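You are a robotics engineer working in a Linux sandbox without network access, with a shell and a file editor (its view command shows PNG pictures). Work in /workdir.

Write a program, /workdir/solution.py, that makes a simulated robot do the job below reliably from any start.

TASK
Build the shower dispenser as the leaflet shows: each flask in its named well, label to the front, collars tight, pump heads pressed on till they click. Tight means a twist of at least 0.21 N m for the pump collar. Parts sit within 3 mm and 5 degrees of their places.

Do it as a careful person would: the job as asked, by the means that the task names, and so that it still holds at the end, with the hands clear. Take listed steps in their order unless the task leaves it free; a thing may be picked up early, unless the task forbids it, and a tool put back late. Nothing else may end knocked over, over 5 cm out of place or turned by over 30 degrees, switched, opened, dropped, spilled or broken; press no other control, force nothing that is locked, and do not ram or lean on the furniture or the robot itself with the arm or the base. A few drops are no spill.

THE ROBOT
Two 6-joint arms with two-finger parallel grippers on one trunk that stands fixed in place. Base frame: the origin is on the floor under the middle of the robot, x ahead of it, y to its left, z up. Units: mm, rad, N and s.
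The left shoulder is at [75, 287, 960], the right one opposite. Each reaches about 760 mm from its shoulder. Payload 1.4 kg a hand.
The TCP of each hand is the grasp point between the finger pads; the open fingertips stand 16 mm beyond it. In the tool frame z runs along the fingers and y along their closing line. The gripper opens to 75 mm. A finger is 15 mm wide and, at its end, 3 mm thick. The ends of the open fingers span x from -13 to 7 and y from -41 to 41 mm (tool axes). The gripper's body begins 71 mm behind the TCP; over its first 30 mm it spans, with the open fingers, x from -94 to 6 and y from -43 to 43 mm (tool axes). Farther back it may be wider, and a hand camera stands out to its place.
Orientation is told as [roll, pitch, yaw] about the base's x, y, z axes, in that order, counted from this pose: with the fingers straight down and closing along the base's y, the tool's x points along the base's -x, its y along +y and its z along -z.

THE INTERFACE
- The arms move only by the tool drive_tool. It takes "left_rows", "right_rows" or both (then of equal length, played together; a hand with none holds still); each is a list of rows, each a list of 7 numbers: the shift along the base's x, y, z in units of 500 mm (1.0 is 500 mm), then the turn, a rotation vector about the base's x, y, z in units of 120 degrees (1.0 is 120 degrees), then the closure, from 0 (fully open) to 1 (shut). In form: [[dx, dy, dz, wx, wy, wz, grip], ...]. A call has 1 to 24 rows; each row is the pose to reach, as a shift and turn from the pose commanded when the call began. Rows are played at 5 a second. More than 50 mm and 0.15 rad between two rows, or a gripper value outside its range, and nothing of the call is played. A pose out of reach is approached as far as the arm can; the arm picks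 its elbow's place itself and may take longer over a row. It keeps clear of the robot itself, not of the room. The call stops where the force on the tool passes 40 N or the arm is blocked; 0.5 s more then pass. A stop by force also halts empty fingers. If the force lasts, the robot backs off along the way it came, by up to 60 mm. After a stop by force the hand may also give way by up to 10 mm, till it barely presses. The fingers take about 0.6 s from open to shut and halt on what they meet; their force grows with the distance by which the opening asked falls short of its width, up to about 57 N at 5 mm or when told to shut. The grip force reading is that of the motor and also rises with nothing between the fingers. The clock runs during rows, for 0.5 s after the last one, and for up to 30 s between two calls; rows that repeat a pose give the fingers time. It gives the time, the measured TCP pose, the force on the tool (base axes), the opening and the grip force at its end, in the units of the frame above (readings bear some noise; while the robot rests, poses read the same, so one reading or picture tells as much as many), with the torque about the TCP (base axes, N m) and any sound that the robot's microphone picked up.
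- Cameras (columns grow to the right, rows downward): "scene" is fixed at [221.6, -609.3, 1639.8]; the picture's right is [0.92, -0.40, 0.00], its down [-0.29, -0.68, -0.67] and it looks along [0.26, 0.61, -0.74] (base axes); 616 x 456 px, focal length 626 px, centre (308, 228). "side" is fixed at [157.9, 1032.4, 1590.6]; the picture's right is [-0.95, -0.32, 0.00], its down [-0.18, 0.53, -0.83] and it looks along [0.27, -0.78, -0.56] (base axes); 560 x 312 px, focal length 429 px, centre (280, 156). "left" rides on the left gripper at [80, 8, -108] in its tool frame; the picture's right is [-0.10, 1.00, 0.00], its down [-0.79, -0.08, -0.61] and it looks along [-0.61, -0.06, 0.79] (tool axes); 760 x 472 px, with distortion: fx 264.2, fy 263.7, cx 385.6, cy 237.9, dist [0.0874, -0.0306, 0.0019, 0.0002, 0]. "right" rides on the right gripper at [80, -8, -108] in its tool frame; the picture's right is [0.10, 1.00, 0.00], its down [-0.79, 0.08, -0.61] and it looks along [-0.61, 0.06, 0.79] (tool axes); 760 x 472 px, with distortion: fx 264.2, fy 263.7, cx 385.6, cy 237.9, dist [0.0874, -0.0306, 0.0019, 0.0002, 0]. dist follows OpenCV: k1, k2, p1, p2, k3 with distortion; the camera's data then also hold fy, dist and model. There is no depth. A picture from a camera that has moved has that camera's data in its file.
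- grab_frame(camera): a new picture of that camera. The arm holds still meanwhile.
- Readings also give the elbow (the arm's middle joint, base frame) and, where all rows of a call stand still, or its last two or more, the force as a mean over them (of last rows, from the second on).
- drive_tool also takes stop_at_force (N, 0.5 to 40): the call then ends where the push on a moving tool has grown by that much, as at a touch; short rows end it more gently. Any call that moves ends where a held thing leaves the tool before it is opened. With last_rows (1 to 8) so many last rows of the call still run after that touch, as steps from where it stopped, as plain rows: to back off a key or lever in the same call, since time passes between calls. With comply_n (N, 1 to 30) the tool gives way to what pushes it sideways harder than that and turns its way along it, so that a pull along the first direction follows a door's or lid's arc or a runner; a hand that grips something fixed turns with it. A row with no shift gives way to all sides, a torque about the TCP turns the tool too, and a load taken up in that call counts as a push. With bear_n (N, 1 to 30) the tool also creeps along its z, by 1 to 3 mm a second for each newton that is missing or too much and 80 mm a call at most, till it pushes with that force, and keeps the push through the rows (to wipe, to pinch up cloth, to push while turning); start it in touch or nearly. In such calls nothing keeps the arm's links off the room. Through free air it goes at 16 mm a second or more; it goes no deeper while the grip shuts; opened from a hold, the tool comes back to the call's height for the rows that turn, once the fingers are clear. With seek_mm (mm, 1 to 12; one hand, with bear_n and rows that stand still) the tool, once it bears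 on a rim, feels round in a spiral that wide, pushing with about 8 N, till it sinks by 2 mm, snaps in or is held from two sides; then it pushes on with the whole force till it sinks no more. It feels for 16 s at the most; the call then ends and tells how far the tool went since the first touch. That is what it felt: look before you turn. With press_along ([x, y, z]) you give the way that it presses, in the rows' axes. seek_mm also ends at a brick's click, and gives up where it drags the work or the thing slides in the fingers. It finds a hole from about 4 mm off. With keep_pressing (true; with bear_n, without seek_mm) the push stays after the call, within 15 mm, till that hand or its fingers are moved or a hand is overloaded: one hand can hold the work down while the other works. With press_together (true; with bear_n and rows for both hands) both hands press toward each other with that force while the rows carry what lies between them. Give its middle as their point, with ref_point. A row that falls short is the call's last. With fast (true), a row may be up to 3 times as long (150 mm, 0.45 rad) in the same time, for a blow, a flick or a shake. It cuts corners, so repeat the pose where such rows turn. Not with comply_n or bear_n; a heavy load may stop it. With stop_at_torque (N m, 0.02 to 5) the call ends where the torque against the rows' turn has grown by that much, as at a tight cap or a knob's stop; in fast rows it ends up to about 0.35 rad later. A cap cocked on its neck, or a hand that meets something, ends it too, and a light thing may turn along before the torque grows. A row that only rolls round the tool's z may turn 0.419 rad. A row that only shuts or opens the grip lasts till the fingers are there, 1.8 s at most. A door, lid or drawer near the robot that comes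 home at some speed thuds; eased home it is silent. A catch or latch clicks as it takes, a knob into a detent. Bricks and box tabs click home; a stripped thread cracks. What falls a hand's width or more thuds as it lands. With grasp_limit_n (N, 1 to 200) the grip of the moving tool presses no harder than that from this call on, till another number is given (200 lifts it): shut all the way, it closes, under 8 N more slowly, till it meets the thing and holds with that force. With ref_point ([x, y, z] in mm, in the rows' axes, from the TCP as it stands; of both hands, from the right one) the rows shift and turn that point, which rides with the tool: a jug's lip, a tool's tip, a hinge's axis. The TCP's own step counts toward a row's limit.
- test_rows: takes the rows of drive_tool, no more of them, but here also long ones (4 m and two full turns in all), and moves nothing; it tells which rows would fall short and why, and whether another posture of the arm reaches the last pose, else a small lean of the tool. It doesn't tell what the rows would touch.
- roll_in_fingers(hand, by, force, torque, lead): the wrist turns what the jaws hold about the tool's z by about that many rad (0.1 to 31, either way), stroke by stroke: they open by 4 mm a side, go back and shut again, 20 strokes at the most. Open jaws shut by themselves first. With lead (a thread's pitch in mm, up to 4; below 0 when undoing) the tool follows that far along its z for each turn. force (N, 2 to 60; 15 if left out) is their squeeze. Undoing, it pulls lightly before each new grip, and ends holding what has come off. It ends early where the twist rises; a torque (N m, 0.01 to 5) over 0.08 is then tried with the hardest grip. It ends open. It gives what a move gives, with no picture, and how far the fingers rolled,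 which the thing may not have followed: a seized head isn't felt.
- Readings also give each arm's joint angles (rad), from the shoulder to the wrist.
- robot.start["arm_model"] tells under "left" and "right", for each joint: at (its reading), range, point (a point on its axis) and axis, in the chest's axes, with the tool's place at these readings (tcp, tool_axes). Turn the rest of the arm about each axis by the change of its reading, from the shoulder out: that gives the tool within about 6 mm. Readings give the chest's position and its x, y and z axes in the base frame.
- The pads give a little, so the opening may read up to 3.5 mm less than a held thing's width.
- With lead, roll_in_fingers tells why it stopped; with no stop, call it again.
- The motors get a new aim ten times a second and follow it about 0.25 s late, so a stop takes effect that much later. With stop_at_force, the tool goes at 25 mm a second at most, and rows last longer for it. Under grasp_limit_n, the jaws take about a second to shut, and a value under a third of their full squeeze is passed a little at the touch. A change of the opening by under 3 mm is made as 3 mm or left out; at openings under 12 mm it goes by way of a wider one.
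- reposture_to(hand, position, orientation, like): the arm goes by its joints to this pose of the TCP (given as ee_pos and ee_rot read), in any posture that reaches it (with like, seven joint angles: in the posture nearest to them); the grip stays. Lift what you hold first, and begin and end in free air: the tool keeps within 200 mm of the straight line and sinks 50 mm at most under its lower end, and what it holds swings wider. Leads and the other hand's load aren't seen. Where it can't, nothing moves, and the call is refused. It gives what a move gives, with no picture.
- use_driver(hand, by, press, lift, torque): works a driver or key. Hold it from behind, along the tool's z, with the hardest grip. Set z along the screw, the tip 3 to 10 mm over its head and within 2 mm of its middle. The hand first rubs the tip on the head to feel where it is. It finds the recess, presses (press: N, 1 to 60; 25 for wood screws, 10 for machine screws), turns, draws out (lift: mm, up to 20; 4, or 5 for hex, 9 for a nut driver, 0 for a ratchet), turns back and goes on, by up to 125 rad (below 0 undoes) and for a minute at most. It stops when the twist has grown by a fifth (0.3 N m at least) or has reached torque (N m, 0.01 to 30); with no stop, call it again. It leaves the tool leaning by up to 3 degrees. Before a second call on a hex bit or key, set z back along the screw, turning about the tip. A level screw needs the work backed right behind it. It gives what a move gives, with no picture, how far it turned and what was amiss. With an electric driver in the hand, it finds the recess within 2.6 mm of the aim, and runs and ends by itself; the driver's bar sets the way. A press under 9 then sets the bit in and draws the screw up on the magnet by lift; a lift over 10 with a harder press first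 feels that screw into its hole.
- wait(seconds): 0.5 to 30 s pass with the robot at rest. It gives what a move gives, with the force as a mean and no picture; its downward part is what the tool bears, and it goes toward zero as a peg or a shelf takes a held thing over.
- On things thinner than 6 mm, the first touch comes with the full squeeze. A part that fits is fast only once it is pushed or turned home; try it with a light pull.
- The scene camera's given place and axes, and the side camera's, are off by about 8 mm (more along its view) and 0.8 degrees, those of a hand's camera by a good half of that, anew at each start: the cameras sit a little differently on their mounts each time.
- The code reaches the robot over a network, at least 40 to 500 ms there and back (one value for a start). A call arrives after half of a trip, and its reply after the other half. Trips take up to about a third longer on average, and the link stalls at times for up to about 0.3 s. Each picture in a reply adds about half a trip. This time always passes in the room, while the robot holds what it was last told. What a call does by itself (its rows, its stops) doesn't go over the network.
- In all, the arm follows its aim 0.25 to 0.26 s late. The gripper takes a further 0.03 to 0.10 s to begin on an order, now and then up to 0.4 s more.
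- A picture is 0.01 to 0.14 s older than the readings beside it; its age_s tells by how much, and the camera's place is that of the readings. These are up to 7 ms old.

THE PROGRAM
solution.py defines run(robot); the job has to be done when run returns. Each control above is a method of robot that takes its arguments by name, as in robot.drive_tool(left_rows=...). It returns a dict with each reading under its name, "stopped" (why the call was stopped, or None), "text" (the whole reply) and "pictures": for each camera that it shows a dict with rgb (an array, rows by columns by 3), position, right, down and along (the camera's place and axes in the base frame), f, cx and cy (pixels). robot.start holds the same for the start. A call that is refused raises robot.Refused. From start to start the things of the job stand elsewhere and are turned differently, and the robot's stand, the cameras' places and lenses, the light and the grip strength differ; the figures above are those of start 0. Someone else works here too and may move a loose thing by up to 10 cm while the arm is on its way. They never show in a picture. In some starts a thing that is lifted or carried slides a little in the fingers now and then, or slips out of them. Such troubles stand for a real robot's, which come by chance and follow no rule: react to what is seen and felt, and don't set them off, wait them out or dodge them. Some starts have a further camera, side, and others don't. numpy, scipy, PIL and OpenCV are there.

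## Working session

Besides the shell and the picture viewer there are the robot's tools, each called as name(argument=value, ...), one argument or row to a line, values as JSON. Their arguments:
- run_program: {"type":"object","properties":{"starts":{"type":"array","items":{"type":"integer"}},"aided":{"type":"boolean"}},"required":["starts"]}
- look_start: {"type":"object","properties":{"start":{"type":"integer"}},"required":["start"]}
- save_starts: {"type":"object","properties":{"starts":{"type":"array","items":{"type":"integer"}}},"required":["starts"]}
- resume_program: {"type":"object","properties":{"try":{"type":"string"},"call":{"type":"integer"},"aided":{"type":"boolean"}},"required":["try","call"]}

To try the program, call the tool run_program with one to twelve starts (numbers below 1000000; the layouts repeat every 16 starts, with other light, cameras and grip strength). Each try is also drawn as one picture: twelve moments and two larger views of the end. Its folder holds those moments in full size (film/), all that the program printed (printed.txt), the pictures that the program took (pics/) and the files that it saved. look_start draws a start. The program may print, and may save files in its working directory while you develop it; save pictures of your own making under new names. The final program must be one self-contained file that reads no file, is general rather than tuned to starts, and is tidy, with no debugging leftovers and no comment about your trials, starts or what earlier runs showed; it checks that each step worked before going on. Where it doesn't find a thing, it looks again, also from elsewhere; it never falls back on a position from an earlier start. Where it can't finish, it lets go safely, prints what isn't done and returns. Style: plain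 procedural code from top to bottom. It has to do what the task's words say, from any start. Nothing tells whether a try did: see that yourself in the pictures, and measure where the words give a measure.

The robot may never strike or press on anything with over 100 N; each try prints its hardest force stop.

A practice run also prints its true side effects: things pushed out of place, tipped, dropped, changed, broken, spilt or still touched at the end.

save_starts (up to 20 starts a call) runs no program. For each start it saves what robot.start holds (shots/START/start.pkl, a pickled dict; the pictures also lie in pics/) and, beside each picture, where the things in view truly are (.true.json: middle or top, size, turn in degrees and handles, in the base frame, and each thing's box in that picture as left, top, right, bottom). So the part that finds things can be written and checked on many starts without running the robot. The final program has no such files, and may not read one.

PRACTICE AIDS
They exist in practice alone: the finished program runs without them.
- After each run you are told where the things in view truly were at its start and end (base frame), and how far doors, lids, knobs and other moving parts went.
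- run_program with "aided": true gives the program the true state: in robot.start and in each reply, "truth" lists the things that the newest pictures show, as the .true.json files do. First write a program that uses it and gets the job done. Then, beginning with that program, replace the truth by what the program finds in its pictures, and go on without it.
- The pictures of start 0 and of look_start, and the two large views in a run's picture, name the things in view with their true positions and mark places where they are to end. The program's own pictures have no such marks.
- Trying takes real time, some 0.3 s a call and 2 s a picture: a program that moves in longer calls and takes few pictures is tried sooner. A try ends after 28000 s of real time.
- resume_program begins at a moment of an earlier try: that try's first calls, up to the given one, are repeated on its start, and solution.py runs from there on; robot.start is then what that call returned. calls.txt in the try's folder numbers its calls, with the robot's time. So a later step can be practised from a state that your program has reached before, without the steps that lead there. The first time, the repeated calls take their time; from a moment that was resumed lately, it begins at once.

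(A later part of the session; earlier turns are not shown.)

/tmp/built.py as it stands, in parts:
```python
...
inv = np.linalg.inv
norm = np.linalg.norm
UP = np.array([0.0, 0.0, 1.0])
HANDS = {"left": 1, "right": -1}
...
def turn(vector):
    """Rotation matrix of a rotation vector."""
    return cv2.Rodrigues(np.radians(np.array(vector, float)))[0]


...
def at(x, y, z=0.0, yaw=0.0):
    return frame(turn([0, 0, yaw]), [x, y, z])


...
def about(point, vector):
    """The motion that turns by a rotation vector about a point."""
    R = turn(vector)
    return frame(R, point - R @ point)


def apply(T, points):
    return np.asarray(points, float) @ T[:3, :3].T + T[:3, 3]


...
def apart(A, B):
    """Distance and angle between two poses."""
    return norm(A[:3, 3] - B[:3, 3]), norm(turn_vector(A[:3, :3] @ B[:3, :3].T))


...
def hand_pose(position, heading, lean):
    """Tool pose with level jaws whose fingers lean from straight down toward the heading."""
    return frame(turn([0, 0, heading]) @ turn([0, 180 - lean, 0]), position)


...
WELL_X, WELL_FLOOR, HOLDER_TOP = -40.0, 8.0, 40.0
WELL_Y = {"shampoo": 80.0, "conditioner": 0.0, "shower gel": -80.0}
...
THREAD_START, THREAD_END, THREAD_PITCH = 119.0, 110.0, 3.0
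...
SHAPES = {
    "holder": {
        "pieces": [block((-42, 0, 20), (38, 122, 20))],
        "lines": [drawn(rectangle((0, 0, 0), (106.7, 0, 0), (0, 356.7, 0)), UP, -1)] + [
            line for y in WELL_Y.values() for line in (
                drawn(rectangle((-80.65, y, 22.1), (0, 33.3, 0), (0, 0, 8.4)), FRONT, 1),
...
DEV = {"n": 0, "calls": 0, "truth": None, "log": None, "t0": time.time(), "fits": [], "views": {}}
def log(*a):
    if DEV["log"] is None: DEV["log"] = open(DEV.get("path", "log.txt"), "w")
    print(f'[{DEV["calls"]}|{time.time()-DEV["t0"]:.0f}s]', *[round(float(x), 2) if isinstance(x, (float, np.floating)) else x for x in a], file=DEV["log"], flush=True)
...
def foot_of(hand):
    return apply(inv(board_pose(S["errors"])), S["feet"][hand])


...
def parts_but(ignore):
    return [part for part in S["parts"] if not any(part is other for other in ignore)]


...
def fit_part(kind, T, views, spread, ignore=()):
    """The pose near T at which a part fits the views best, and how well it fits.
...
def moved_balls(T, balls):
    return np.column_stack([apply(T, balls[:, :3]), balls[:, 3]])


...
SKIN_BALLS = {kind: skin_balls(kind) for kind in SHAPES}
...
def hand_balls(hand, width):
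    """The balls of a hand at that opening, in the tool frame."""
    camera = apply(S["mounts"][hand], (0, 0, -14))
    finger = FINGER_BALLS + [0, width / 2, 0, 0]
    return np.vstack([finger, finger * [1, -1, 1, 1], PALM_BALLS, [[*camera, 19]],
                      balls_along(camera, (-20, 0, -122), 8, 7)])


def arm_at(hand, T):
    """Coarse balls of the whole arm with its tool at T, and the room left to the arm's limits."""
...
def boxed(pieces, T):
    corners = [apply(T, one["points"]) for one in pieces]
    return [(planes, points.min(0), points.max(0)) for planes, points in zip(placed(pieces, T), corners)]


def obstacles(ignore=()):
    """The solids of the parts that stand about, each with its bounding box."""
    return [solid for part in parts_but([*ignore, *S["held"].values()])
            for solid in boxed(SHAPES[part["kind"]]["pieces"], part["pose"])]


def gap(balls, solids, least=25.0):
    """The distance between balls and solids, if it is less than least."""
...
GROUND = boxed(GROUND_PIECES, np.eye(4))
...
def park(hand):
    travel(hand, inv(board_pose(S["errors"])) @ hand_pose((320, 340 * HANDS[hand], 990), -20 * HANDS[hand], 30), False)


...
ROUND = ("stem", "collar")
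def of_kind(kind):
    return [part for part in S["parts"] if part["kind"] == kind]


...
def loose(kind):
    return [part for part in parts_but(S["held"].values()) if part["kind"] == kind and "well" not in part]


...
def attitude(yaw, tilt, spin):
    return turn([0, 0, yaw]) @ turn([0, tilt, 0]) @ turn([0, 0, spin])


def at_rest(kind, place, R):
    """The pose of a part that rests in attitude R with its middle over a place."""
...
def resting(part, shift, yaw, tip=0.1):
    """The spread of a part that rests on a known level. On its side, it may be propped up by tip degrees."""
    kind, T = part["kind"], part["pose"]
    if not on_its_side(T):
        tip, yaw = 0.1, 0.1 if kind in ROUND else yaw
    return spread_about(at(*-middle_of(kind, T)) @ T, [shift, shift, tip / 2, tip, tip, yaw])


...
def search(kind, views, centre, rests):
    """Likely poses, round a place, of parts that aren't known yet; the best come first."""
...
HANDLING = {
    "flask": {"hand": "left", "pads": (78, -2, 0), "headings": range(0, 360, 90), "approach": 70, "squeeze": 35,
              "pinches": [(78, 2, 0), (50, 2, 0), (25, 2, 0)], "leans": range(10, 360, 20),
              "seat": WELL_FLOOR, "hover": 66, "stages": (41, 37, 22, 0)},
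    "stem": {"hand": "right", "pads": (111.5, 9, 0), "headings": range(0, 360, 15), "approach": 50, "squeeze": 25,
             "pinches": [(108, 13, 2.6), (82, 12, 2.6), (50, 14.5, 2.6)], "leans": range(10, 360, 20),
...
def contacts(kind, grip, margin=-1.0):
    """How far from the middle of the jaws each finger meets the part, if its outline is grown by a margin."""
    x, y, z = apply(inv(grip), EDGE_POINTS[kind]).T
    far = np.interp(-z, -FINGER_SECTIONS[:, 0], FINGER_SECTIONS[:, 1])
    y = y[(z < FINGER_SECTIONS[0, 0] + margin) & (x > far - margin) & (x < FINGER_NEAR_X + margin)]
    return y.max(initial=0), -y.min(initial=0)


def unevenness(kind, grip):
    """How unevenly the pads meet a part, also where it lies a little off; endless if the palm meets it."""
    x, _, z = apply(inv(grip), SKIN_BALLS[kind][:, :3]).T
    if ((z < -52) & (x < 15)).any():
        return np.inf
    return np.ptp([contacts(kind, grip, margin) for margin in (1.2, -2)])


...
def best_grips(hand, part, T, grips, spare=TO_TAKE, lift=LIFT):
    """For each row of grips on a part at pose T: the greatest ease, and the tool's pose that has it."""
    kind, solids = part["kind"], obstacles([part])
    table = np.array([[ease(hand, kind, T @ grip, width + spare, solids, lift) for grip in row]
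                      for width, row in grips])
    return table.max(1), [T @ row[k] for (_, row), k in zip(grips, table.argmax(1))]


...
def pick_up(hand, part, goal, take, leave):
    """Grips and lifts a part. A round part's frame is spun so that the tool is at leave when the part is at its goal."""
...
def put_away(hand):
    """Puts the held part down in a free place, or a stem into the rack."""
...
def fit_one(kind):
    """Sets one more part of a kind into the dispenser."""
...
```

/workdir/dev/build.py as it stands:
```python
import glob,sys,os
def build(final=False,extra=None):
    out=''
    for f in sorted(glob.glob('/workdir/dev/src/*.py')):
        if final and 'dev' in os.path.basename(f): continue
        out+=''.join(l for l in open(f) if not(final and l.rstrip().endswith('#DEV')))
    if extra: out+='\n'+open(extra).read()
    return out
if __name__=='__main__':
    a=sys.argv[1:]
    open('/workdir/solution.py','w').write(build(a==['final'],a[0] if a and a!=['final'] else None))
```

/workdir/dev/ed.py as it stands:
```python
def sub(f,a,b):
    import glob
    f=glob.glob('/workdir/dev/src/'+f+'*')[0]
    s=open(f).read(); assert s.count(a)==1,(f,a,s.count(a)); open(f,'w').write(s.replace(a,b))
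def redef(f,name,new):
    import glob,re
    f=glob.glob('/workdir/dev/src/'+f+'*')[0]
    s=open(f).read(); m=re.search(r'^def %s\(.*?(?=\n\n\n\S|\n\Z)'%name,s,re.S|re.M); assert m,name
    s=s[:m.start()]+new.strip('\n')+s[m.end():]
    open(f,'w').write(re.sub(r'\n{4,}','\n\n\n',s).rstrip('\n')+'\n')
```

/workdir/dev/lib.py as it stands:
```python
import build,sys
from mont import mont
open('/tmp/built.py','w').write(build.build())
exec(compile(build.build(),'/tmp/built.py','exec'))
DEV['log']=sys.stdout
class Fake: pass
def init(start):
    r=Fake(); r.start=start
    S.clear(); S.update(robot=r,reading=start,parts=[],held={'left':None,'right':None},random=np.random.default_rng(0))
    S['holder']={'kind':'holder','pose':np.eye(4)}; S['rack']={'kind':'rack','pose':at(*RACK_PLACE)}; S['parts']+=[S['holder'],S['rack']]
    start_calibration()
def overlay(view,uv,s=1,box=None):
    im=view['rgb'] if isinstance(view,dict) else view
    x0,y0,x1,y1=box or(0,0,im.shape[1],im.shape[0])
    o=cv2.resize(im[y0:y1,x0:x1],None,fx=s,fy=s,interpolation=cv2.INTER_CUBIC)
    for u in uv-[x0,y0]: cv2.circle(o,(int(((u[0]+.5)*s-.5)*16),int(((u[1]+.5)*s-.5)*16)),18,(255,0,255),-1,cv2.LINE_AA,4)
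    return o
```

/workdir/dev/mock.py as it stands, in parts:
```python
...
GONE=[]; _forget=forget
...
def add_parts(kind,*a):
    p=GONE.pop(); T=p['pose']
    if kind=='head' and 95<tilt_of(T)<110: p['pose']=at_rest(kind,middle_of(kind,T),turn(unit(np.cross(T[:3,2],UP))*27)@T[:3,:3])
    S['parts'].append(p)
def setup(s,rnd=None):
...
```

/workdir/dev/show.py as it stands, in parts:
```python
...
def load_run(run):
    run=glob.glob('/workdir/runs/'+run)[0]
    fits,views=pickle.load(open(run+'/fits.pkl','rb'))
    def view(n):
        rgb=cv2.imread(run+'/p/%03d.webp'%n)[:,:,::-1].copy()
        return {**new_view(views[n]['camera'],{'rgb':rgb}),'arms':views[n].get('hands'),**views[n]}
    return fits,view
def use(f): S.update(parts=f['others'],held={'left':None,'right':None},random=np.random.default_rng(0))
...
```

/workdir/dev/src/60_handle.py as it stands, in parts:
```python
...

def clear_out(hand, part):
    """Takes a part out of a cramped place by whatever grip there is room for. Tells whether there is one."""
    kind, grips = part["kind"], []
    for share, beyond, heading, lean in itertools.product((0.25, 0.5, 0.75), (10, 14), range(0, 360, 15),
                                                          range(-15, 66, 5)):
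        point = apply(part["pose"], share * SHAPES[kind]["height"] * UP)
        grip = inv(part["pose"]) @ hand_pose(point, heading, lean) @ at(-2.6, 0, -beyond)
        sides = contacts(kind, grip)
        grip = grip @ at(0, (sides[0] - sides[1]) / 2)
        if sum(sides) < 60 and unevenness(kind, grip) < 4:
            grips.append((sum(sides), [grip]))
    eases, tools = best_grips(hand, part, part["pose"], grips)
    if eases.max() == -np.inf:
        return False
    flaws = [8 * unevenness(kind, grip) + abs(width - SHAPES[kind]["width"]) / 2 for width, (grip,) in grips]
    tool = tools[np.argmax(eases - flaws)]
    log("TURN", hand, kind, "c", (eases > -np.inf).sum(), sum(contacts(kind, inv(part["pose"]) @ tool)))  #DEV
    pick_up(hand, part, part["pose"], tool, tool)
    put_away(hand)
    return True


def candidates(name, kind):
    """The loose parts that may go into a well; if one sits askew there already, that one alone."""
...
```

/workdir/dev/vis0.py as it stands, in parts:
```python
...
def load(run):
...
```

```bash
cd /workdir/dev && cat t_cramp.py; sed -n 1,200p mock.py | cut -c1-220
```

```text
from lib import *
import glob
CASES=[(0,'collar',312),(1,'head',549),(2,'collar',261),(3,'collar',308),(4,'collar',293),(4,'head',334),(6,'collar',280),(7,'collar',305),(8,'head',535)]
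def pick_up(hand,part,g,T,T2): print('   ',round(yaw_of(T)),round(float(np.degrees(np.arcsin(-T[2,0])))),T[:3,3].round())
def put_away(h): pass
import lib; lib.pick_up=pick_up; lib.put_away=put_away
for s,kind,c in CASES:
    cps=sorted((int(re.search(r'cp_(\d+)',p)[1]),p) for p in glob.glob(f'/workdir/runs/017_start{s}/cp_*'))
    restore(None,[p for n,p in cps if n>=c][0]); S['berth']=0
    part=max([p for p in of_kind(kind) if p['pose'][2,3]<60 and p['pose'][0,3]<800],key=lambda p:p['pose'][1,3])
    print(s,kind,middle_of(kind,part['pose']).round(),round(tilt_of(part['pose'])),round(yaw_of(part['pose'])),any(clear_out(h,part,None) for h in ('right','left')),flush=True)
import build,sys,json
open('/tmp/built_m.py','w').write(build.build())
exec(compile(build.build(),'/tmp/built_m.py','exec'))
class Mock:
    Refused=RuntimeError
    def __init__(s,start): s.start=start; s.r={k:v for k,v in start.items() if k!='pictures'}; s.r['clock']=0
    def wait(s,**kw): return s.r
    def drive_tool(s,**kw):
        h='left' if 'left_rows' in kw else 'right'; rows=np.array(kw[h+'_rows']); A=S['aim'][h]
        st=np.diff(np.vstack([np.zeros(7),rows]),axis=0); assert (norm(st[:,:3],axis=1)*500<50).all() and (norm(st[:,3:6],axis=1)*120<8.59).all()
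        R=turn(rows[-1,3:6]*120)@A[:3,:3]; r=dict(s.r); DEV['calls']+=1
        r[h+'_ee_pos']=A[:3,3]+rows[-1,:3]*500; r[h+'_ee_rot']=Rotation.from_matrix(R@np.diag([-1,1,-1.])).as_euler('xyz')
        r['stopped']=None; r['text']=''; r['clock']+=len(rows)*.2+.9
        S['reading']=r; T=tool_pose(h); w=75*(1-rows[-1,6])
        if w==0:
            p=S['held'][h] or min(S['parts'][3:],key=lambda p:norm(apply(p['pose'],(0,0,HANDLING[p['kind']]['pads'][0]))-T[:3,3])); w=sum(contacts(p['kind'],inv(pose_of(p))@T))-1
            if 'stop_at_torque' in kw and T[2,3]-grip_pose('collar',0,180-tilt_of(T))[2,3]<109.5: r['stopped']='torque'
        r[h+'_width']=w; s.r=r; return r
def look(c): DEV['pics']+=1; return {'located':True}
def refit(part,*a,**k): return True
def seen_aside(n,v): return np.zeros(3)

def sits_at(hand,part,seat): part['pose']=seat; return True
def press_down(hand,goal): return S['random'].random()<.7
def felt(hand): return np.array([0,0,0,0,0,.4])
def checkpoint(n): log('STEP',n)
def take_stock(h): pass
GONE=[]; _forget=forget
def forget(p): GONE.append(p); _forget(p)
def add_parts(kind,*a):
    p=GONE.pop(); T=p['pose']
    if kind=='head' and 95<tilt_of(T)<110: p['pose']=at_rest(kind,middle_of(kind,T),turn(unit(np.cross(T[:3,2],UP))*27)@T[:3,:3])
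    S['parts'].append(p)
def setup(s,rnd=None):
    d=pickle.load(open(f'/workdir/shots/{s}/start.pkl','rb')); robot=Mock(d); DEV.update(calls=0,pics=0)
    tr={}
    for c in d['pictures']:
        for t in json.load(open(f'/workdir/shots/{s}/pics/000_{c}.true.json'))['things']: tr[t['name'],tuple(t.get('centre',()))]=t
    tr=list(tr.values())
    holder, rack = {"kind": "holder", "pose": np.eye(4)}, {"kind": "rack", "pose": at(*RACK_PLACE)}
    S.clear(); S.update(robot=robot, reading=robot.start, holder=holder, rack=rack, parts=[holder, rack], heard="",held=dict.fromkeys(HANDS), closure=dict.fromkeys(HANDS, 0.0), random=np.random.default_rng(0))
    S.update({"berth":0,"last seen":{},"bound for":None,"unseen sides":[]}); S["aim"] = {hand: read_pose(hand) for hand in HANDS}; start_calibration()
    b=[t for t in tr if 'board' in t['name']][0]; S['errors'][:4]=[*b['centre'][:2],752,b['yaw']+90]; B=board_pose(S['errors']); S['parts'].append({'kind':'trunk','pose':inv(B)})
    if rnd:
        for h in HANDS: S['errors'][S['slots']['offset',h]]=rnd.normal(size=6)*[.8,.8,1.2,2,2,2]
    for t in tr:
        k=t['name'].split()[-1]
        if k in HANDLING:
            T=inv(B)@at(*t['centre'][:2],752+2*(k=='stem'),t['yaw']+90)@at(11.5*(k=='head'),0); p={'kind':k,'pose':T}
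            if k=='flask': p.update(name=t['name'][:-6],ink=np.array([1.,0,0,0]))
            S['parts'].append(p)
    if rnd:
        for p in S['parts'][3:]:
            if p['kind']!='stem' and rnd.random()<.3:
                T=at(*rnd.uniform(-30,30,2))@p['pose']@at(0,0,0,rnd.uniform(-180,180))
                if has_room(p['kind'],T,8,[p]) and (abs(T[:2,3])<BOARD_HALF-15).all(): p['pose']=T
    return robot
if __name__=='__main__':
    for a in sys.argv[1:]:
        s=int(a); DEV['log']=open(f'/tmp/mock{s}.txt','w'); t=time.time()
        robot=setup(s%16,np.random.default_rng(s) if s>15 else None)
        try:
            for h in HANDS: survey(h,SUPPLY[h]['middle'])
            build(); res='ok'
            for h in HANDS: park(h)
        except Trouble as e: res='FAIL '+str(e)+' @ '+(steps_left() or [['end']])[0][0]
        L=open(f'/tmp/mock{s}.txt').read()
        print(s,res,len(S['parts']),'calls',DEV['calls'],'pics',DEV['pics'],'sim',round(robot.r['clock']),'cpu',round(time.time()-t),'turns',L.count('TURN'),'troubles',L.count('TROUBLE'),flush=True)
```

```bash
cd /workdir/dev && cat > t_case.py <<'E'
from mock import *
import mock
CASES={'a':(4,'stem',(-104,49),-11,51),'b':(9,'stem',(-106,-51),-176,124),'c':(6,'stem',(-19,-137),5,84.4),'d':(6,'stem',(-19,-137),185,84.4),'e':(15,'stem',(-12,-149),-8,84.4),'f':(15,'stem',(-12,-160),180,84.4),
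 'g':(14,'collar',(-22,-156),0,180),'h':(8,'head',(195,-56),-18,180),'i':(3,'collar',(-50,-145),0,180),'j':(3,'collar',(-50,-150),0,0),'k':(5,'head',(-45,-150),20,180),'l':(2,'stem',(20,-40),10,127),'m':(8,'collar',(-37,-225.8),-7,90),'n':(1,'stem',(-40,-235),100,50),'o':(1,'stem',(-40,-150),-80,125),'p':(0,'flask',(-24,150),-90,59)}
def case(s,kind,place,yaw,tilt,spin=0):
    robot=setup(s)
    for k in HANDLING:
        if k==kind: break
        for p,name in zip(of_kind(k),WELL_Y):
            name=p.get('name',name); p.update(pose=at(WELL_X,WELL_Y[name],THREAD_END if k=='collar' else HANDLING[k]['seat']),well=name,fast=True)
    p=min(of_kind(kind),key=lambda p:p['pose'][0,3]+(kind=='flask')*p['pose'][1,3]); p['pose']=at_rest(kind,place,attitude(yaw,tilt,spin))
    g=gap(moved_balls(p['pose'],SKIN_BALLS[kind]),obstacles([p]))
    for h in HANDS: park(h)
    try:
        for _ in range(3): fit_one(kind)
        return 'ok',round(g,1)
    except Trouble as e: return str(e),round(g,1)
if __name__=='__main__':
  for a in sys.argv[1]:
    DEV['log']=open(f'/tmp/case{a}.txt','w'); t=time.time(); r=case(*CASES[a])
    print(a,CASES[a],r,re.findall(r'TURN (\w)\w+ \w+ (\w)',open(f'/tmp/case{a}.txt').read()),round(time.time()-t),flush=True)
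E
export OMP_NUM_THREADS=1; (timeout 570 python t_case.py acegikmo > /tmp/a.txt 2>&1 &) ; timeout 570 python t_case.py bdfhjlnp > /tmp/b.txt 2>&1; sleep 5; cat /tmp/a.txt /tmp/b.txt
```

```text
Traceback (most recent call last):
  File "/workdir/dev/t_case.py", line 20, in <module>
    DEV['log']=open(f'/tmp/case{a}.txt','w'); t=time.time(); r=case(*CASES[a])
                                                               ~~~~^^^^^^^^^^^
  File "/workdir/dev/t_case.py", line 15, in case
    for _ in range(3): fit_one(kind)
                       ~~~~~~~^^^^^^
  File "/tmp/built_m.py", line 1832, in fit_one
    fetch(kind)
    ~~~~~^^^^^^
  File "/tmp/built_m.py", line 1581, in fetch
    find_again(kind)
    ~~~~~~~~~~^^^^^^
  File "/tmp/built_m.py", line 1275, in find_again
    add_parts(kind, views, point, LEANING)
    ~~~~~~~~~^^^^^^^^^^^^^^^^^^^^^^^^^^^^^
  File "/workdir/dev/mock.py", line 31, in add_parts
    p=GONE.pop(); T=p['pose']
IndexError: pop from empty list
Traceback (most recent call last):
  File "/workdir/dev/t_case.py", line 20, in <module>
    DEV['log']=open(f'/tmp/case{a}.txt','w'); t=time.time(); r=case(*CASES[a])
                                                               ~~~~^^^^^^^^^^^
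  File "/workdir/dev/t_case.py", line 15, in case
    for _ in range(3): fit_one(kind)
                       ~~~~~~~^^^^^^
  File "/tmp/built_m.py", line 1832, in fit_one
    fetch(kind)
    ~~~~~^^^^^^
  File "/tmp/built_m.py", line 1581, in fetch
    find_again(kind)
    ~~~~~~~~~~^^^^^^
  File "/tmp/built_m.py", line 1275, in find_again
    add_parts(kind, views, point, LEANING)
    ~~~~~~~~~^^^^^^^^^^^^^^^^^^^^^^^^^^^^^
  File "/workdir/dev/mock.py", line 31, in add_parts
    p=GONE.pop(); T=p['pose']
IndexError: pop from empty list
```

```bash
cd /workdir/dev && python - <<'E'
s=open('mock.py').read()
s=s.replace("def add_parts(kind,*a):\n","def add_parts(kind,*a):\n    if not GONE: return\n")
open('mock.py','w').write(s)
E
export OMP_NUM_THREADS=1; (timeout 570 python t_case.py acegikmo > /tmp/a.txt 2>&1 &) ; timeout 570 python t_case.py bdfhjlnp > /tmp/b.txt 2>&1; while pgrep -f t_case >/dev/null; do sleep 1; done; cat /tmp/a.txt /tmp/b.txt
```

```text
a (4, 'stem', (-104, 49), -11, 51) ('ok', np.float64(2.4)) [('r', '1')] 5
c (6, 'stem', (-19, -137), 5, 84.4) ('ok', np.float64(6.4)) [('r', '1')] 6
e (15, 'stem', (-12, -149), -8, 84.4) ('no stem can be gripped so that it goes in', np.float64(9.7)) [] 7
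g (14, 'collar', (-22, -156), 0, 180) ('no collar can be gripped so that it goes in', np.float64(2.1)) [] 11
i (3, 'collar', (-50, -145), 0, 180) ('ok', np.float64(6.1)) [('r', 'c'), ('r', '1')] 17
k (5, 'head', (-45, -150), 20, 180) ('ok', np.float64(11.4)) [('r', '3'), ('r', '2'), ('r', '1')] 188
m (8, 'collar', (-37, -225.8), -7, 90) ('ok', np.float64(2.6)) [('r', 'c'), ('r', '1')] 18
o (1, 'stem', (-40, -150), -80, 125) ('ok', np.float64(3.1)) [('r', '1')] 5
b (9, 'stem', (-106, -51), -176, 124) ('ok', np.float64(4.4)) [('r', '1')] 5
d (6, 'stem', (-19, -137), 185, 84.4) ('ok', np.float64(6.0)) [('r', '1')] 6
f (15, 'stem', (-12, -160), 180, 84.4) ('no stem can be gripped so that it goes in', np.float64(5.0)) [] 7
h (8, 'head', (195, -56), -18, 180) ('no head can be gripped so that it goes in', 25.0) [] 5
j (3, 'collar', (-50, -150), 0, 0) ('ok', np.float64(8.1)) [('r', 'c')] 13
l (2, 'stem', (20, -40), 10, 127) ('no stem can be gripped so that it goes in', np.float64(5.8)) [] 6
n (1, 'stem', (-40, -235), 100, 50) ('ok', np.float64(9.0)) [] 2
p (0, 'flask', (-24, 150), -90, 59) ('ok', np.float64(1.0)) [] 1
```

```bash
cd /workdir/dev && python - <<'E'
from ed import *
redef('60','clear_out','''
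def clear_out(hand, part):
    """Takes a part out of a cramped place by whatever grip there is room for. Tells whether there is one."""
    kind, grips = part["kind"], []
    ways = itertools.product((0.25, 0.5, 0.8), (10, 14), range(0, 360, 15), range(-15, 71, 5), (-18, 0, 18))
    for share, beyond, heading, lean, bank in ways:
        point = apply(part["pose"], share * SHAPES[kind]["height"] * UP)
        tool = about(point, turn([0, 0, heading]) @ [bank, 0, 0]) @ hand_pose(point, heading, lean)
        grip = inv(part["pose"]) @ tool @ at(-2.6, 0, -beyond)
        sides = contacts(kind, grip)
        grip = grip @ at(0, (sides[0] - sides[1]) / 2)
        if sum(sides) < 60 and unevenness(kind, grip) < 4:
            grips.append((sum(sides), [grip]))
    eases, tools = best_grips(hand, part, part["pose"], grips)
    if eases.max() == -np.inf:
        return False
    flaws = [8 * unevenness(kind, grip) + abs(width - SHAPES[kind]["width"]) / 2 for width, (grip,) in grips]
    tool = tools[np.argmax(eases - flaws)]
    log("TURN", hand, kind, "c", (eases > -np.inf).sum(), sum(contacts(kind, inv(part["pose"]) @ tool)), unevenness(kind, inv(part["pose"]) @ tool), tool[2, 1])  #DEV
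    pick_up(hand, part, part["pose"], tool, tool)
    put_away(hand)
    return True
''')
E
export OMP_NUM_THREADS=1; (timeout 570 python t_case.py egim > /tmp/a.txt 2>&1 &) ; timeout 570 python t_case.py fhlj > /tmp/b.txt 2>&1; while pgrep -f t_case >/dev/null; do sleep 1; done; cat /tmp/a.txt /tmp/b.txt; grep -h "TURN.* c " /tmp/case[efgijlm].txt
```

```text
e (15, 'stem', (-12, -149), -8, 84.4) ('no stem can be gripped so that it goes in', np.float64(9.7)) [] 17
g (14, 'collar', (-22, -156), 0, 180) ('no collar can be gripped so that it goes in', np.float64(2.1)) [] 26
i (3, 'collar', (-50, -145), 0, 180) ('ok', np.float64(6.1)) [('r', 'c'), ('r', '1')] 28
m (8, 'collar', (-37, -225.8), -7, 90) ('ok', np.float64(2.6)) [('r', 'c'), ('r', '1')] 30
f (15, 'stem', (-12, -160), 180, 84.4) ('no stem can be gripped so that it goes in', np.float64(5.0)) [] 17
h (8, 'head', (195, -56), -18, 180) ('no head can be gripped so that it goes in', 25.0) [] 12
l (2, 'stem', (20, -40), 10, 127) ('no stem can be gripped so that it goes in', np.float64(5.8)) [] 18
j (3, 'collar', (-50, -150), 0, 0) ('ok', np.float64(8.1)) [('r', 'c')] 23
[32|63s] TURN right collar c 20 33.84 0.0 0.0
[32|69s] TURN right collar c 8 33.84 0.0 0.0
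[32|92s] TURN right collar c 624 24.44 0.39 0.0
```

```bash
cd /workdir/dev && cat > /tmp/why.py <<'E'
import sys; sys.path.insert(0,'/workdir/dev')
from t_case import *
DEV['log']=open('/dev/null','w')
for a in 'eg':
    case(*CASES[a]); kind=CASES[a][1]; p=loose(kind)[0]; print(a,len(loose(kind)),foot_of('right').round())
    for share in (0.25,.8) if kind=='stem' else (.8,):
      for heading in (0,15,90,-90):
        for lean in (-10,0,15,35,55) if abs(heading)<90 else (-10,0,10,20):
            if (kind=='stem')==(abs(heading)==90): continue
            point=apply(p['pose'],share*SHAPES[kind]['height']*UP); T=hand_pose(point,heading,lean)@at(-2.6,0,-14); g=inv(p['pose'])@T
            w=sum(contacts(kind,g)); B=moved_balls(T,hand_balls('right',w+7))
            print(share,heading,lean,'w %.0f un %.1f'%(w,unevenness(kind,g)),'room',round(arm_at('right',T)[1]),[(q['kind'],round(x)) for q in parts_but([p]) for x in [gap(B,boxed(SHAPES[q['kind']]['pieces'],q['pose']))] if x<3],round(gap(B,GROUND)))
E
python /tmp/why.py
```

```text
e 1 [-497. -351.  208.]
0.25 0 -10 w 8 un 1.2 room -47 [('holder', 3), ('flask', -11)] 3
0.25 0 0 w 7 un 1.0 room -8 [('flask', -11)] 4
0.25 0 15 w 7 un 0.6 room 50 [('flask', -11)] 3
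0.25 0 35 w 7 un 0.9 room 129 [('holder', 2), ('flask', -9)] 2
0.25 0 55 w 7 un 1.4 room 170 [('holder', 0), ('rack', 2)] 1
0.25 15 -10 w 11 un 4.3 room -53 [('holder', -5), ('flask', -16)] 3
0.25 15 0 w 11 un 3.0 room -11 [('holder', -1), ('flask', -17)] 4
0.25 15 15 w 10 un 2.1 room 52 [('holder', 2), ('flask', -14)] 3
0.25 15 35 w 10 un 2.1 room 138 [('rack', 2), ('flask', -4)] 2
0.25 15 55 w 10 un 3.9 room 164 [('rack', -7)] 1
0.8 0 -10 w 20 un 5.7 room -110 [('rack', -1)] 10
0.8 0 0 w 20 un 5.9 room -69 [('rack', 0)] 11
0.8 0 15 w 21 un 6.1 room -7 [('rack', 0)] 10
0.8 0 35 w 24 un 2.4 room 72 [('rack', -3), ('flask', -1)] 9
0.8 0 55 w 25 un 1.6 room 142 [('holder', 0), ('rack', -8), ('flask', -1)] 3
0.8 15 -10 w 25 un 3.9 room -114 [('rack', -1)] 10
0.8 15 0 w 24 un 4.6 room -72 [('rack', -1)] 11
0.8 15 15 w 23 un 5.4 room -6 [('rack', -3)] 10
0.8 15 35 w 22 un 6.3 room 79 [('rack', -5)] 9
0.8 15 55 w 24 un 5.0 room 153 [('rack', -11)] 0
g 1 [-452. -387.  208.]
0.8 90 -10 w 34 un 0.0 room -2 [('holder', -8), ('flask', -35), ('stem', -33)] 2
0.8 90 0 w 34 un 0.0 room 20 [('holder', -3), ('flask', -30), ('stem', -18)] 2
0.8 90 10 w 34 un 0.0 room 41 [('flask', -22), ('stem', -14)] 2
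0.8 90 20 w 34 un 0.0 room 61 [('rack', 1), ('flask', -9), ('stem', 0)] 1
0.8 -90 -10 w 34 un 0.0 room 28 [('rack', -15), ('stem', -7)] 2
0.8 -90 0 w 34 un 0.0 room 17 [('rack', -10), ('flask', -7), ('stem', -11)] 2
0.8 -90 10 w 34 un 0.0 room 3 [('rack', -5), ('flask', -6), ('stem', -7)] 2
0.8 -90 20 w 34 un 0.0 room -13 [('rack', 0), ('flask', -14), ('flask', -6), ('stem', -2), ('collar', 0)] 1
```

```bash
cd /workdir/dev && python - <<'E'
from ed import *
sub('60','''    ways = itertools.product((0.25, 0.5, 0.8), (10, 14), range(0, 360, 15), range(-15, 71, 5), (-18, 0, 18))
    for share, beyond, heading, lean, bank in ways:
''','''    ways = itertools.product((0.25, 0.5, 0.8), (10, 14), range(0, 360, 8), range(-15, 71, 5))
    for share, beyond, heading, lean in ways:
''')
sub('60','''        tool = about(point, turn([0, 0, heading]) @ [bank, 0, 0]) @ hand_pose(point, heading, lean)
        grip = inv(part["pose"]) @ tool @ at(-2.6, 0, -beyond)
''','''        grip = inv(part["pose"]) @ hand_pose(point, heading, lean) @ at(-2.6, 0, -beyond)
''')
sub('60',''', tool[2, 1])  #DEV''',''')  #DEV''')
E
export OMP_NUM_THREADS=1; (timeout 570 python t_case.py efgm > /tmp/a.txt 2>&1; python mock.py 16 17 18 19 20 21 22 23 24 25 26 27 28 29 30 31 >> /tmp/a.txt ) & timeout 570 python mock.py 0 1 2 3 4 5 6 7 8 9 10 11 12 13 14 15 > /tmp/b.txt 2>&1; wait; cat /tmp/a.txt /tmp/b.txt | sed 's/ calls//; s/ pics//; s/ sim//' | paste - - ; cd ..; grep -h TROUBLE runs/01[2-5]_start*/log.txt | sed -E 's/.*TROUBLE //; s/\(stopped in row [0-9]+//' | cut -c1-70 | sort | uniq -c
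```

```text
Still running in the background as job /tmp/bash_jobs.1000/5da04c4502d3 (pid 11121).
```

```bash
cd /workdir/dev && cat > t_moved.py <<'E'
import sys,glob,pickle,numpy as np
for d in sorted(glob.glob('/workdir/runs/01[2-5]_start*')):
    try: rec=pickle.load(open(d+'/rec.pkl','rb'))
    except Exception: continue
    known=[t for t in rec[0][2]['truth']]; out=[]
    for i,(name,kw,r) in enumerate(rec):
        if 'left the tool' in r['text']: out.append('slip@%d'%i); break
        for t in r.get('truth') or []:
            if 'centre' not in t: continue
            same=[k for k in known if k['name']==t['name']]
            if same and abs(same[0]['centre'][2]-t['centre'][2])<0.6:
                dist=min(np.linalg.norm(np.subtract(k['centre'],t['centre'])) for k in same)
                if dist>7: out.append((i,round(r.get('clock',0)),t['name'][-9:],round(dist),len(same))); known.append(t)
            elif not same: known.append(t)
    if out: print(d[-11:],out)
E
python t_moved.py
```

```text
012_start13 [(70, 98, 'poo flask', 72, 1)]
012_start16 [(69, 109, 'poo flask', 53, 1)]
012_start19 [(68, 98, 'gel flask', 51, 1)]
012_start23 [(490, 743, 'pump head', 60, 3)]
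012_start25 [(65, 93, 'gel flask', 44, 1), 'slip@213']
/012_start4 [(153, 207, 'mp collar', 44, 3)]
/012_start5 ['slip@165']
/012_start8 [(79, 129, 'gel flask', 50, 1)]
014_start18 ['slip@166']
014_start24 ['slip@22']
014_start26 [(84, 144, 'gel flask', 77, 1), 'slip@361']
014_start30 [(75, 113, 'ner flask', 108, 1)]
015_start20 [(488, 969, 'pump head', 61, 3), (541, 1057, 'pump head', 17, 4)]
015_start26 [(77, 146, 'gel flask', 77, 1)]
015_start29 [(87, 140, 'poo flask', 18, 1)]
015_start34 ['slip@510']
015_start39 ['slip@554']
015_start41 [(81, 129, 'gel flask', 44, 1)]
```

```bash
cd /workdir/dev && cat > /tmp/loc.py <<'E'
import glob,pickle,collections
C=collections.Counter()
for d in sorted(glob.glob('/workdir/runs/01[589]_start*')):
    fits,views=pickle.load(open(d+'/fits.pkl','rb'))
    for key in {(tuple(f['views']),f['kind'],f['held']) for f in fits}:
        n=sum(bool(views[v].get('located')) for v in key[0]); C[min(len(key[0]),4),min(n,3)]+=1
        if len(key[0])>1 and n==0: print(d[-11:],key)
print(sorted(C.items()))
E
python /tmp/loc.py; cat t_board.py | head -30; cat /tmp/bash_jobs.1000/5da04c4502d3/stdout
```

```text
[((1, 0), 62), ((1, 1), 1823), ((2, 1), 18), ((2, 2), 1359), ((4, 3), 596)]
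import pickle,glob,sys
import numpy as np
for d in sorted(glob.glob('/workdir/runs/%s*'%sys.argv[1])):
    try: rec=pickle.load(open(d+'/rec.pkl','rb'))
    except Exception as e: continue
    last=None;out=[]
    for i,(n,kw,r) in enumerate(rec):
        for t in r.get('truth') or []:
            if t['name']=='dispenser kit board':
                p=np.array([*t['centre'][:2],t['yaw']*6])
                if last is not None and np.linalg.norm(p-last[1])>1.5: out.append((last[0],i,(p-last[1]).round(1).tolist()))
                last=(i,p)
    if out: print(d[-12:],out)
```

```bash
sleep 120; cat /tmp/a.txt /tmp/b.txt | sed 's/ calls//; s/ pics//; s/ sim//' | cut -c1-100 | paste - -
```

```text
e (15, 'stem', (-12, -149), -8, 84.4) ('no stem can be gripped so that it goes in', np.float64(9.7))	f (15, 'stem', (-12, -160), 180, 84.4) ('no stem can be gripped so that it goes in', np.float64(5.0)
g (14, 'collar', (-22, -156), 0, 180) ('no collar can be gripped so that it goes in', np.float64(2.1	m (8, 'collar', (-37, -225.8), -7, 90) ('ok', np.float64(2.6)) [('r', 'c'), ('r', '1')] 23
16 ok 15 329 120 671 cpu 13 turns 0 troubles 0	17 ok 15 339 123 688 cpu 24 turns 1 troubles 0
18 ok 15 328 120 666 cpu 13 turns 0 troubles 0	19 ok 15 324 119 675 cpu 13 turns 0 troubles 0
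20 ok 15 367 131 748 cpu 188 turns 3 troubles 0	21 ok 15 343 124 689 cpu 25 turns 1 troubles 0
22 ok 15 336 122 682 cpu 27 turns 1 troubles 0	23 ok 15 343 124 697 cpu 76 turns 1 troubles 0
24 ok 15 343 124 695 cpu 31 turns 1 troubles 0	25 ok 15 333 121 685 cpu 14 turns 0 troubles 0
26 ok 15 321 118 658 cpu 13 turns 0 troubles 0	27 ok 15 321 118 656 cpu 13 turns 0 troubles 0
28 ok 15 339 123 688 cpu 30 turns 1 troubles 0	29 ok 15 347 125 700 cpu 29 turns 1 troubles 0
30 ok 15 365 130 734 cpu 95 turns 2 troubles 0	31 ok 15 324 119 668 cpu 14 turns 0 troubles 0
0 ok 15 329 120 672 cpu 13 turns 0 troubles 0	1 ok 15 325 119 661 cpu 13 turns 0 troubles 0
2 ok 15 324 119 654 cpu 13 turns 0 troubles 0	3 ok 15 324 119 675 cpu 14 turns 0 troubles 0
4 ok 15 343 124 701 cpu 67 turns 1 troubles 0	5 ok 15 325 119 665 cpu 13 turns 0 troubles 0
6 ok 15 325 119 663 cpu 14 turns 0 troubles 0	7 ok 15 339 123 685 cpu 74 turns 1 troubles 0
8 ok 15 325 119 661 cpu 13 turns 0 troubles 0	9 ok 15 340 123 694 cpu 28 turns 1 troubles 0
10 ok 15 326 119 676 cpu 13 turns 0 troubles 0	11 ok 15 321 118 657 cpu 13 turns 0 troubles 0
12 ok 15 325 119 666 cpu 13 turns 0 troubles 0	13 ok 15 339 123 690 cpu 28 turns 1 troubles 0
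14 ok 15 351 126 705 cpu 27 turns 1 troubles 0	15 ok 15 324 119 667 cpu 13 turns 0 troubles 0
```

```bash
cd /workdir && grep -h "SITS head" runs/019_start43/log.txt | cut -c1-100; for d in runs/01[458]_start*; do grep "SITS head" $d/log.txt | sed -E 's/.*SITS head \[([^]]*)\].*\], ([-0-9.]+), [0-9]+\)\]/\1 \2/' | awk '{printf "%.1f/%s ", $6, $7}'; done; echo; dev/seg 019_start43 543 571 " cal | ink |watch" | cut -c1-150 | grep -E "fit|TAKE|PRESS|LEFT|heard|SITS"
```

```text
[498|2462s] SITS head [ 0.23 -0.36 -9.49  0.13 -0.3  -0.42] []
[527|2608s] SITS head [ 0.37 -1.01 -9.27  0.31 -0.   -1.2 ] []
[568|2781s] SITS head [ 1.36  0.25 -7.76  0.   -0.79 -2.13] []
-1.3/0.0 0.5/2.0 -0.3/174.0 -3.9/156.0 -0.6/1.0 -2.3/-1.0 0.0/-1.0 -2.1/-2.0 -0.3/0.0 -0.6/-1.0 0.3/1.0 -2.1/-1.0 0.3/0.0 -1.1/1.0 0.1/0.0 0.1/-1.0 -1.5/0.0 -0.5/0.0 0.2/0.0 -1.9/0.0 0.3/1.0 0.1/0.0 -0.8/-1.0 1.9/2.0 0.2/0.0 -1.7/0.0 0.1/0.0 0.8/0.0 -1.1/0.0 -1.1/0.0 -0.2/-1.0 -3.2/-1.0 -1.4/0.0 1.0/1.0 -2.3/-1.0 -0.5/-2.0 -0.3/-1.0 -2.0/-1.0 -2.0/-1.0 -0.5/-2.0 -1.5/1.0 0.6/0.0 0.6/0.0 -2.7/0.0 -0.0/0.0 0.5/-1.0 -0.9/2.0 -0.2/0.0 0.2/0.0 -3.3/0.0 0.3/0.0 -0.5/-1.0 -2.2/0.0 -0.5/1.0 1.1/1.0 0.6/-1.0 1.5/2.0 -0.6/-1.0 -0.3/0.0 -0.5/0.0 -0.2/-1.0 0.4/0.0 -0.4/-1.0 -0.7/0.0 1.6/2.0 0.1/0.0 -0.4/0.0 0.6/1.0 -0.2/1.0 -0.5/1.0 -0.9/1.0 -0.3/-1.0 
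[544] fit#110 head [154,155] dx [0.6 0 0.1 0 2.1 0.2] -> [-39 -79.4 167.2 1.9 0.2 0] 0.4
[550] fit#111 head [156,157] dx [-0.4 0 -0.3 0 -0.3 0.5] -> [-37.8 -82.3 159.2 -0.9 0.3 -0.8] 0.41
[550] LEFT 5.18 [-39.52 -79.29]
[555] fit#112 head [158,159] dx [0.5 0 -0.1 0 -0.5 0.3] -> [-39.8 -79.8 168.8 -0.2 0 -0.7] 0.46
[560] fit#113 head [160,161] dx [-0.3 0 0.3 0 -0 0.2] -> [-37.9 -79.7 154.9 -0.7 -0.1 -0.8] 0.41
[560] LEFT 0.89 [-40.55 -78.93]
[561] PRESS 8 [0 0 0]
[562] r 5 [-43.1 -80.2 167.2] -2.5 37.3 lag [20.8 5.8 18.8 -1.3] F [-0.6,-1.3,11.9] Tz -0.01 w 27 55 ['heard: snap']
[562] PRESS 14 [-0.45 0.39 3]
[568] fit#114 head [162,163] dx [1.4 0.2 -0.8 0 -0.8 -2.1] -> [-38.6 -79.8 146.2 -0.8 0 -3.1] 0.53
[568] SITS head [1.36 0.25 -7.76 0 -0.79 -2.13]
```

```bash
cd /workdir && dev/seg 019_start43 531 565 " cal | ink |watch" | cut -c1-130 | grep -vE "neck|stage" | tail -32; cat > dev/t_yaw.py <<'E'
import glob,re,sys,numpy as np
rows=[]
for d in sorted(sum((glob.glob('/workdir/runs/%s_start*'%r) for r in sys.argv[1:]),[])):
    L=open(d+'/log.txt').read().split('\n'); az=None
    for i,l in enumerate(L):
        m=re.search(r' r \d+ at .* az (\S+) ln',l)
        if m: az=float(m[1])
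        m=re.search(r'fit#\d+ head .*-> \[(.*?)\]',l)
        if m: est=float(m[1].split()[-1])
        if 'LEFT' in l: a0,e0=az,locals().get('est'); t0=re.findall(r'\], (\S+), \d+\)',l)
        if 'heard: snap' in l: a1=az
        if 'SITS head' in l:
            t1=re.findall(r'\], (\S+), \d+\)',l)
            rows.append((e0,float(t0[0]) if t0 else np.nan,a1-a0,float(t1[0]) if t1 else np.nan,est))
r=np.array(rows); r=r[~(abs(r[:,3])>20)]
print(len(r)); 
for n,v in (('est before',r[:,0]),('true before',r[:,1]),('true-est',r[:,1]-r[:,0]),('hand turn in press',r[:,2]),('true change',r[:,3]-r[:,1]),('final',r[:,3]),('final-sits',r[:,3]-r[:,4])): print(n,np.round([np.nanmean(v),np.nanstd(v),np.nanmin(v),np.nanmax(v)],2))
E
python dev/t_yaw.py 013 014 015 017 018 019
```

```text
[534] r 1 [-4.6 -339.1 25.1] -67.2 35.1 lag [0.6 -1.2 0.3 -0.3] F [-0.6,-0.4,1.2] Tz 0.02 w 27 55 
[535] r 7 [-4.1 -340.9 72.9] -67.6 34.8 lag [0.4 -1.7 -2.2 -0.4] F [-0.1,-0.3,-1.3] Tz -0.01 w 27 55 
[536] l 8 [-74.6 71.9 260.6] -79.4 54.8 lag [-0.8 1.2 -0.3 0.3] F [-3.2,-0.4,-1.1] Tz 0.03 w 74.6 0 
[537] r 14 [-44 -80.4 200.2] 0.4 34.9 lag [0.5 -0.5 -0.1 -0.4] F [-2.7,-1.6,-1.4] Tz -0.04 w 27 56 
[539] fit#108 head [152,153] dx [-1.6 0 0.8 0 1.1 0.3] -> [-42.5 -78.1 174.9 1.1 -0.2 0.4] 0.52
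[539] fit#109 flask [152,153] dx [-0.2 -0.4 -0 0 -0 -2] -> [-40.2 -80.1 7.8 -0.1 -0.2 -1.9] 0.4
[540] r 1 [-42.9 -80.2 190.1] 0.4 36.2 lag [-0.9 -0.6 -2.2 -0.2] F [3.4,2.7,0.6] Tz 0.02 w 27 54 
[541] r 1 [-41.4 -79.6 194.2] 0.1 36.5 lag [-0.6 -0.2 -0.2 -0.2] F [1.8,1.8,0.4] Tz -0.02 w 27 55 
[542] r 1 [-40.5 -80.7 191.9] -0 36.2 lag [0.4 -1 -0.5 -0.4] F [0.5,0.5,0.2] Tz -0.01 w 27 55 
[544] fit#110 head [154,155] dx [0.6 0 0.1 0 2.1 0.2] -> [-39 -79.4 167.2 1.9 0.2 0] 0.4
[545] r 1 [-42.8 -79.7 186.6] -1.1 37.7 lag [0.2 -1.5 -2 -0.4] F [1.4,1.8,0.1] Tz 0.01 w 27 56 
[546] r 1 [-42.7 -79 187.3] -1 38.4 lag [0.1 -1.2 -2.6 -0.3] F [2,2.1,0.5] Tz -0.01 w 27 56 
[547] r 2 [-41 -79.9 183.3] -1.3 39.2 lag [1.5 -2 2.7 -0.5] F [1.1,1.5,6.4] Tz -0.01 w 27 55 
[548] r 1 [-41.5 -81.9 182.7] -1.5 38.8 lag [3 -0.5 3.7 -0.4] F [-3,-2.4,1] Tz 0.02 w 27 55 
[550] fit#111 head [156,157] dx [-0.4 0 -0.3 0 -0.3 0.5] -> [-37.8 -82.3 159.2 -0.9 0.3 -0.8] 0.41
[550] LEFT 5.18 [-39.52 -79.29]
[551] r 2 [-40.9 -83 186.1] -1.8 38.6 lag [-0.3 -0.9 -2.4 -0.3] F [-2.8,-2.4,-1.5] Tz 0.01 w 27 55 
[552] r 1 [-41.1 -80.6 193.6] -1.7 38 lag [0.5 -2.3 -1.1 -0.4] F [-2.8,-3,-1.9] Tz 0 w 27 55 
[553] r 1 [-42.5 -78.9 193.3] -1.6 37.9 lag [0 -2 -0.1 -0.4] F [-0.3,-0.1,0.5] Tz 0.01 w 27 55 
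[555] fit#112 head [158,159] dx [0.5 0 -0.1 0 -0.5 0.3] -> [-39.8 -79.8 168.8 -0.2 0 -0.7] 0.46
[556] r 1 [-43.4 -77.9 188.2] -1.7 37.7 lag [0 -1 -0.3 -0.2] F [-0.1,-0.2,1.2] Tz 0.02 w 27 55 
[557] r 2 [-41 -79.3 179.6] -2 38.2 lag [2.3 -1.7 0.8 -0.3] F [-3.2,-3.1,1] Tz 0.01 w 27 54 
[558] r 1 [-41.1 -79.8 178.6] -2.1 38 lag [3.3 1 3.2 -0.2] F [-2.6,-3.3,3.1] Tz 0.03 w 27 55 
[560] fit#113 head [160,161] dx [-0.3 0 0.3 0 -0 0.2] -> [-37.9 -79.7 154.9 -0.7 -0.1 -0.8] 0.41
[560] LEFT 0.89 [-40.55 -78.93]
[561] r 7 [-41.3 -80.5 171.7] -2.5 37.5 lag [15.9 4.3 17.4 -1] F [-0.7,0.7,13] Tz 0.05 w 27 55 
[561] PRESS 8 [0 0 0]
[562] r 5 [-43.1 -80.2 167.2] -2.5 37.3 lag [20.8 5.8 18.8 -1.3] F [-0.6,-1.3,11.9] Tz -0.01 w 27 55 ['heard: snap']
[562] PRESS 14 [-0.45 0.39 3]
[563] r 3 [-40.6 -80.7 169.9] -2.8 37.7 lag [5.7 -0.5 3.8 -0.8] F [-0.6,-0.5,1.9] Tz -0.05 w 27 55 
[564] r 1 [-39.8 -81.2 171.2] -3 37.8 lag [0.8 -0.6 1.3 -0.3] F [1.8,3.4,2.4] Tz 0 w 27 55 
[565] r 1 [-40 -80.7 171.1] -3 37.8 lag [0.6 -0.1 1.2 -0.3] F [-1.8,0.7,1.2] Tz 0.03 w 40 0 
124
est before [-0.58  0.67 -2.8   0.7 ]
true before [-0.12  0.96 -2.    3.  ]
true-est [ 0.46  0.88 -1.9   3.1 ]
hand turn in press [ 0.15  0.6  -0.8   2.6 ]
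true change [ 0.15  0.85 -2.    3.  ]
final [ 0.02  1.   -2.    3.  ]
final-sits [ 0.74  1.01 -1.    3.5 ]
```

```bash
cd /workdir/dev && cat > t_mv.py <<'E'
from show import *
import collections
DEV['quiet']=True; rnd=np.random.default_rng(int(sys.argv[1])); R=collections.defaultdict(list)
for d in sorted(glob.glob('/workdir/runs/019_start*'))[int(sys.argv[1])::2]:
    fits,view=load_run(os.path.basename(d)); L=open(d+'/log.txt').read()
    for m in re.finditer(r'TAKE.*?fit#(\d+).*?fit#(\d+)',L,re.S):
        f=fits[int(m[1])]; k=f['kind']; use(f); v=view(f['views'][0]); R[k,'true'].append(f['match']); R[k,'true2'].append(fits[int(m[2])]['match'])
        if k=='stem': continue
        for _ in range(6):
            a=rnd.uniform(0,6.28); T0=at(*rnd.uniform(8,35)*np.array([np.cos(a),np.sin(a)]))@f['T']@at(0,0,0,rnd.uniform(-30,30)*(k not in ROUND))
            T,mm=fit_part(k,T0,[v],resting({'kind':k,'pose':T0},2.5,3))
            if apart(T,f['T'])[0]>5 or apart(T,f['T'])[1]>10: R[k,'wrong'].append(mm)
pickle.dump(dict(R),open('/tmp/mv%s.pkl'%sys.argv[1],'wb'))
E
export OMP_NUM_THREADS=1; python t_mv.py 0 & python t_mv.py 1; wait; python - <<'E'
import pickle,numpy as np
a,b=[pickle.load(open('/tmp/mv%d.pkl'%i,'rb')) for i in (0,1)]
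for k in sorted(a):
    m=np.array(a[k]+b[k]); print(k,len(m),np.percentile(m,[0,5,25,50,75,95,100]).round(2),(m>.25).mean().round(2))
E
```

```text
('collar', 'true') 37 [0.45 0.49 0.57 0.61 0.66 0.71 0.74] 1.0
('collar', 'true2') 37 [0.32 0.35 0.48 0.54 0.63 0.68 0.69] 1.0
('collar', 'wrong') 172 [0.06 0.09 0.13 0.15 0.18 0.22 0.29] 0.02
('flask', 'true') 39 [0.4  0.42 0.5  0.59 0.62 0.66 0.68] 1.0
('flask', 'true2') 39 [0.32 0.39 0.47 0.56 0.62 0.64 0.66] 1.0
('flask', 'wrong') 190 [0.06 0.08 0.13 0.18 0.24 0.35 0.42] 0.2
('head', 'true') 41 [0.47 0.52 0.58 0.66 0.7  0.74 0.76] 1.0
('head', 'true2') 41 [0.32 0.38 0.51 0.61 0.66 0.73 0.74] 1.0
('head', 'wrong') 213 [0.03 0.06 0.1  0.12 0.19 0.52 0.7 ] 0.18
('stem', 'true') 37 [0.36 0.37 0.45 0.47 0.52 0.58 0.66] 1.0
('stem', 'true2') 37 [0.37 0.41 0.45 0.48 0.53 0.58 0.62] 1.0
```

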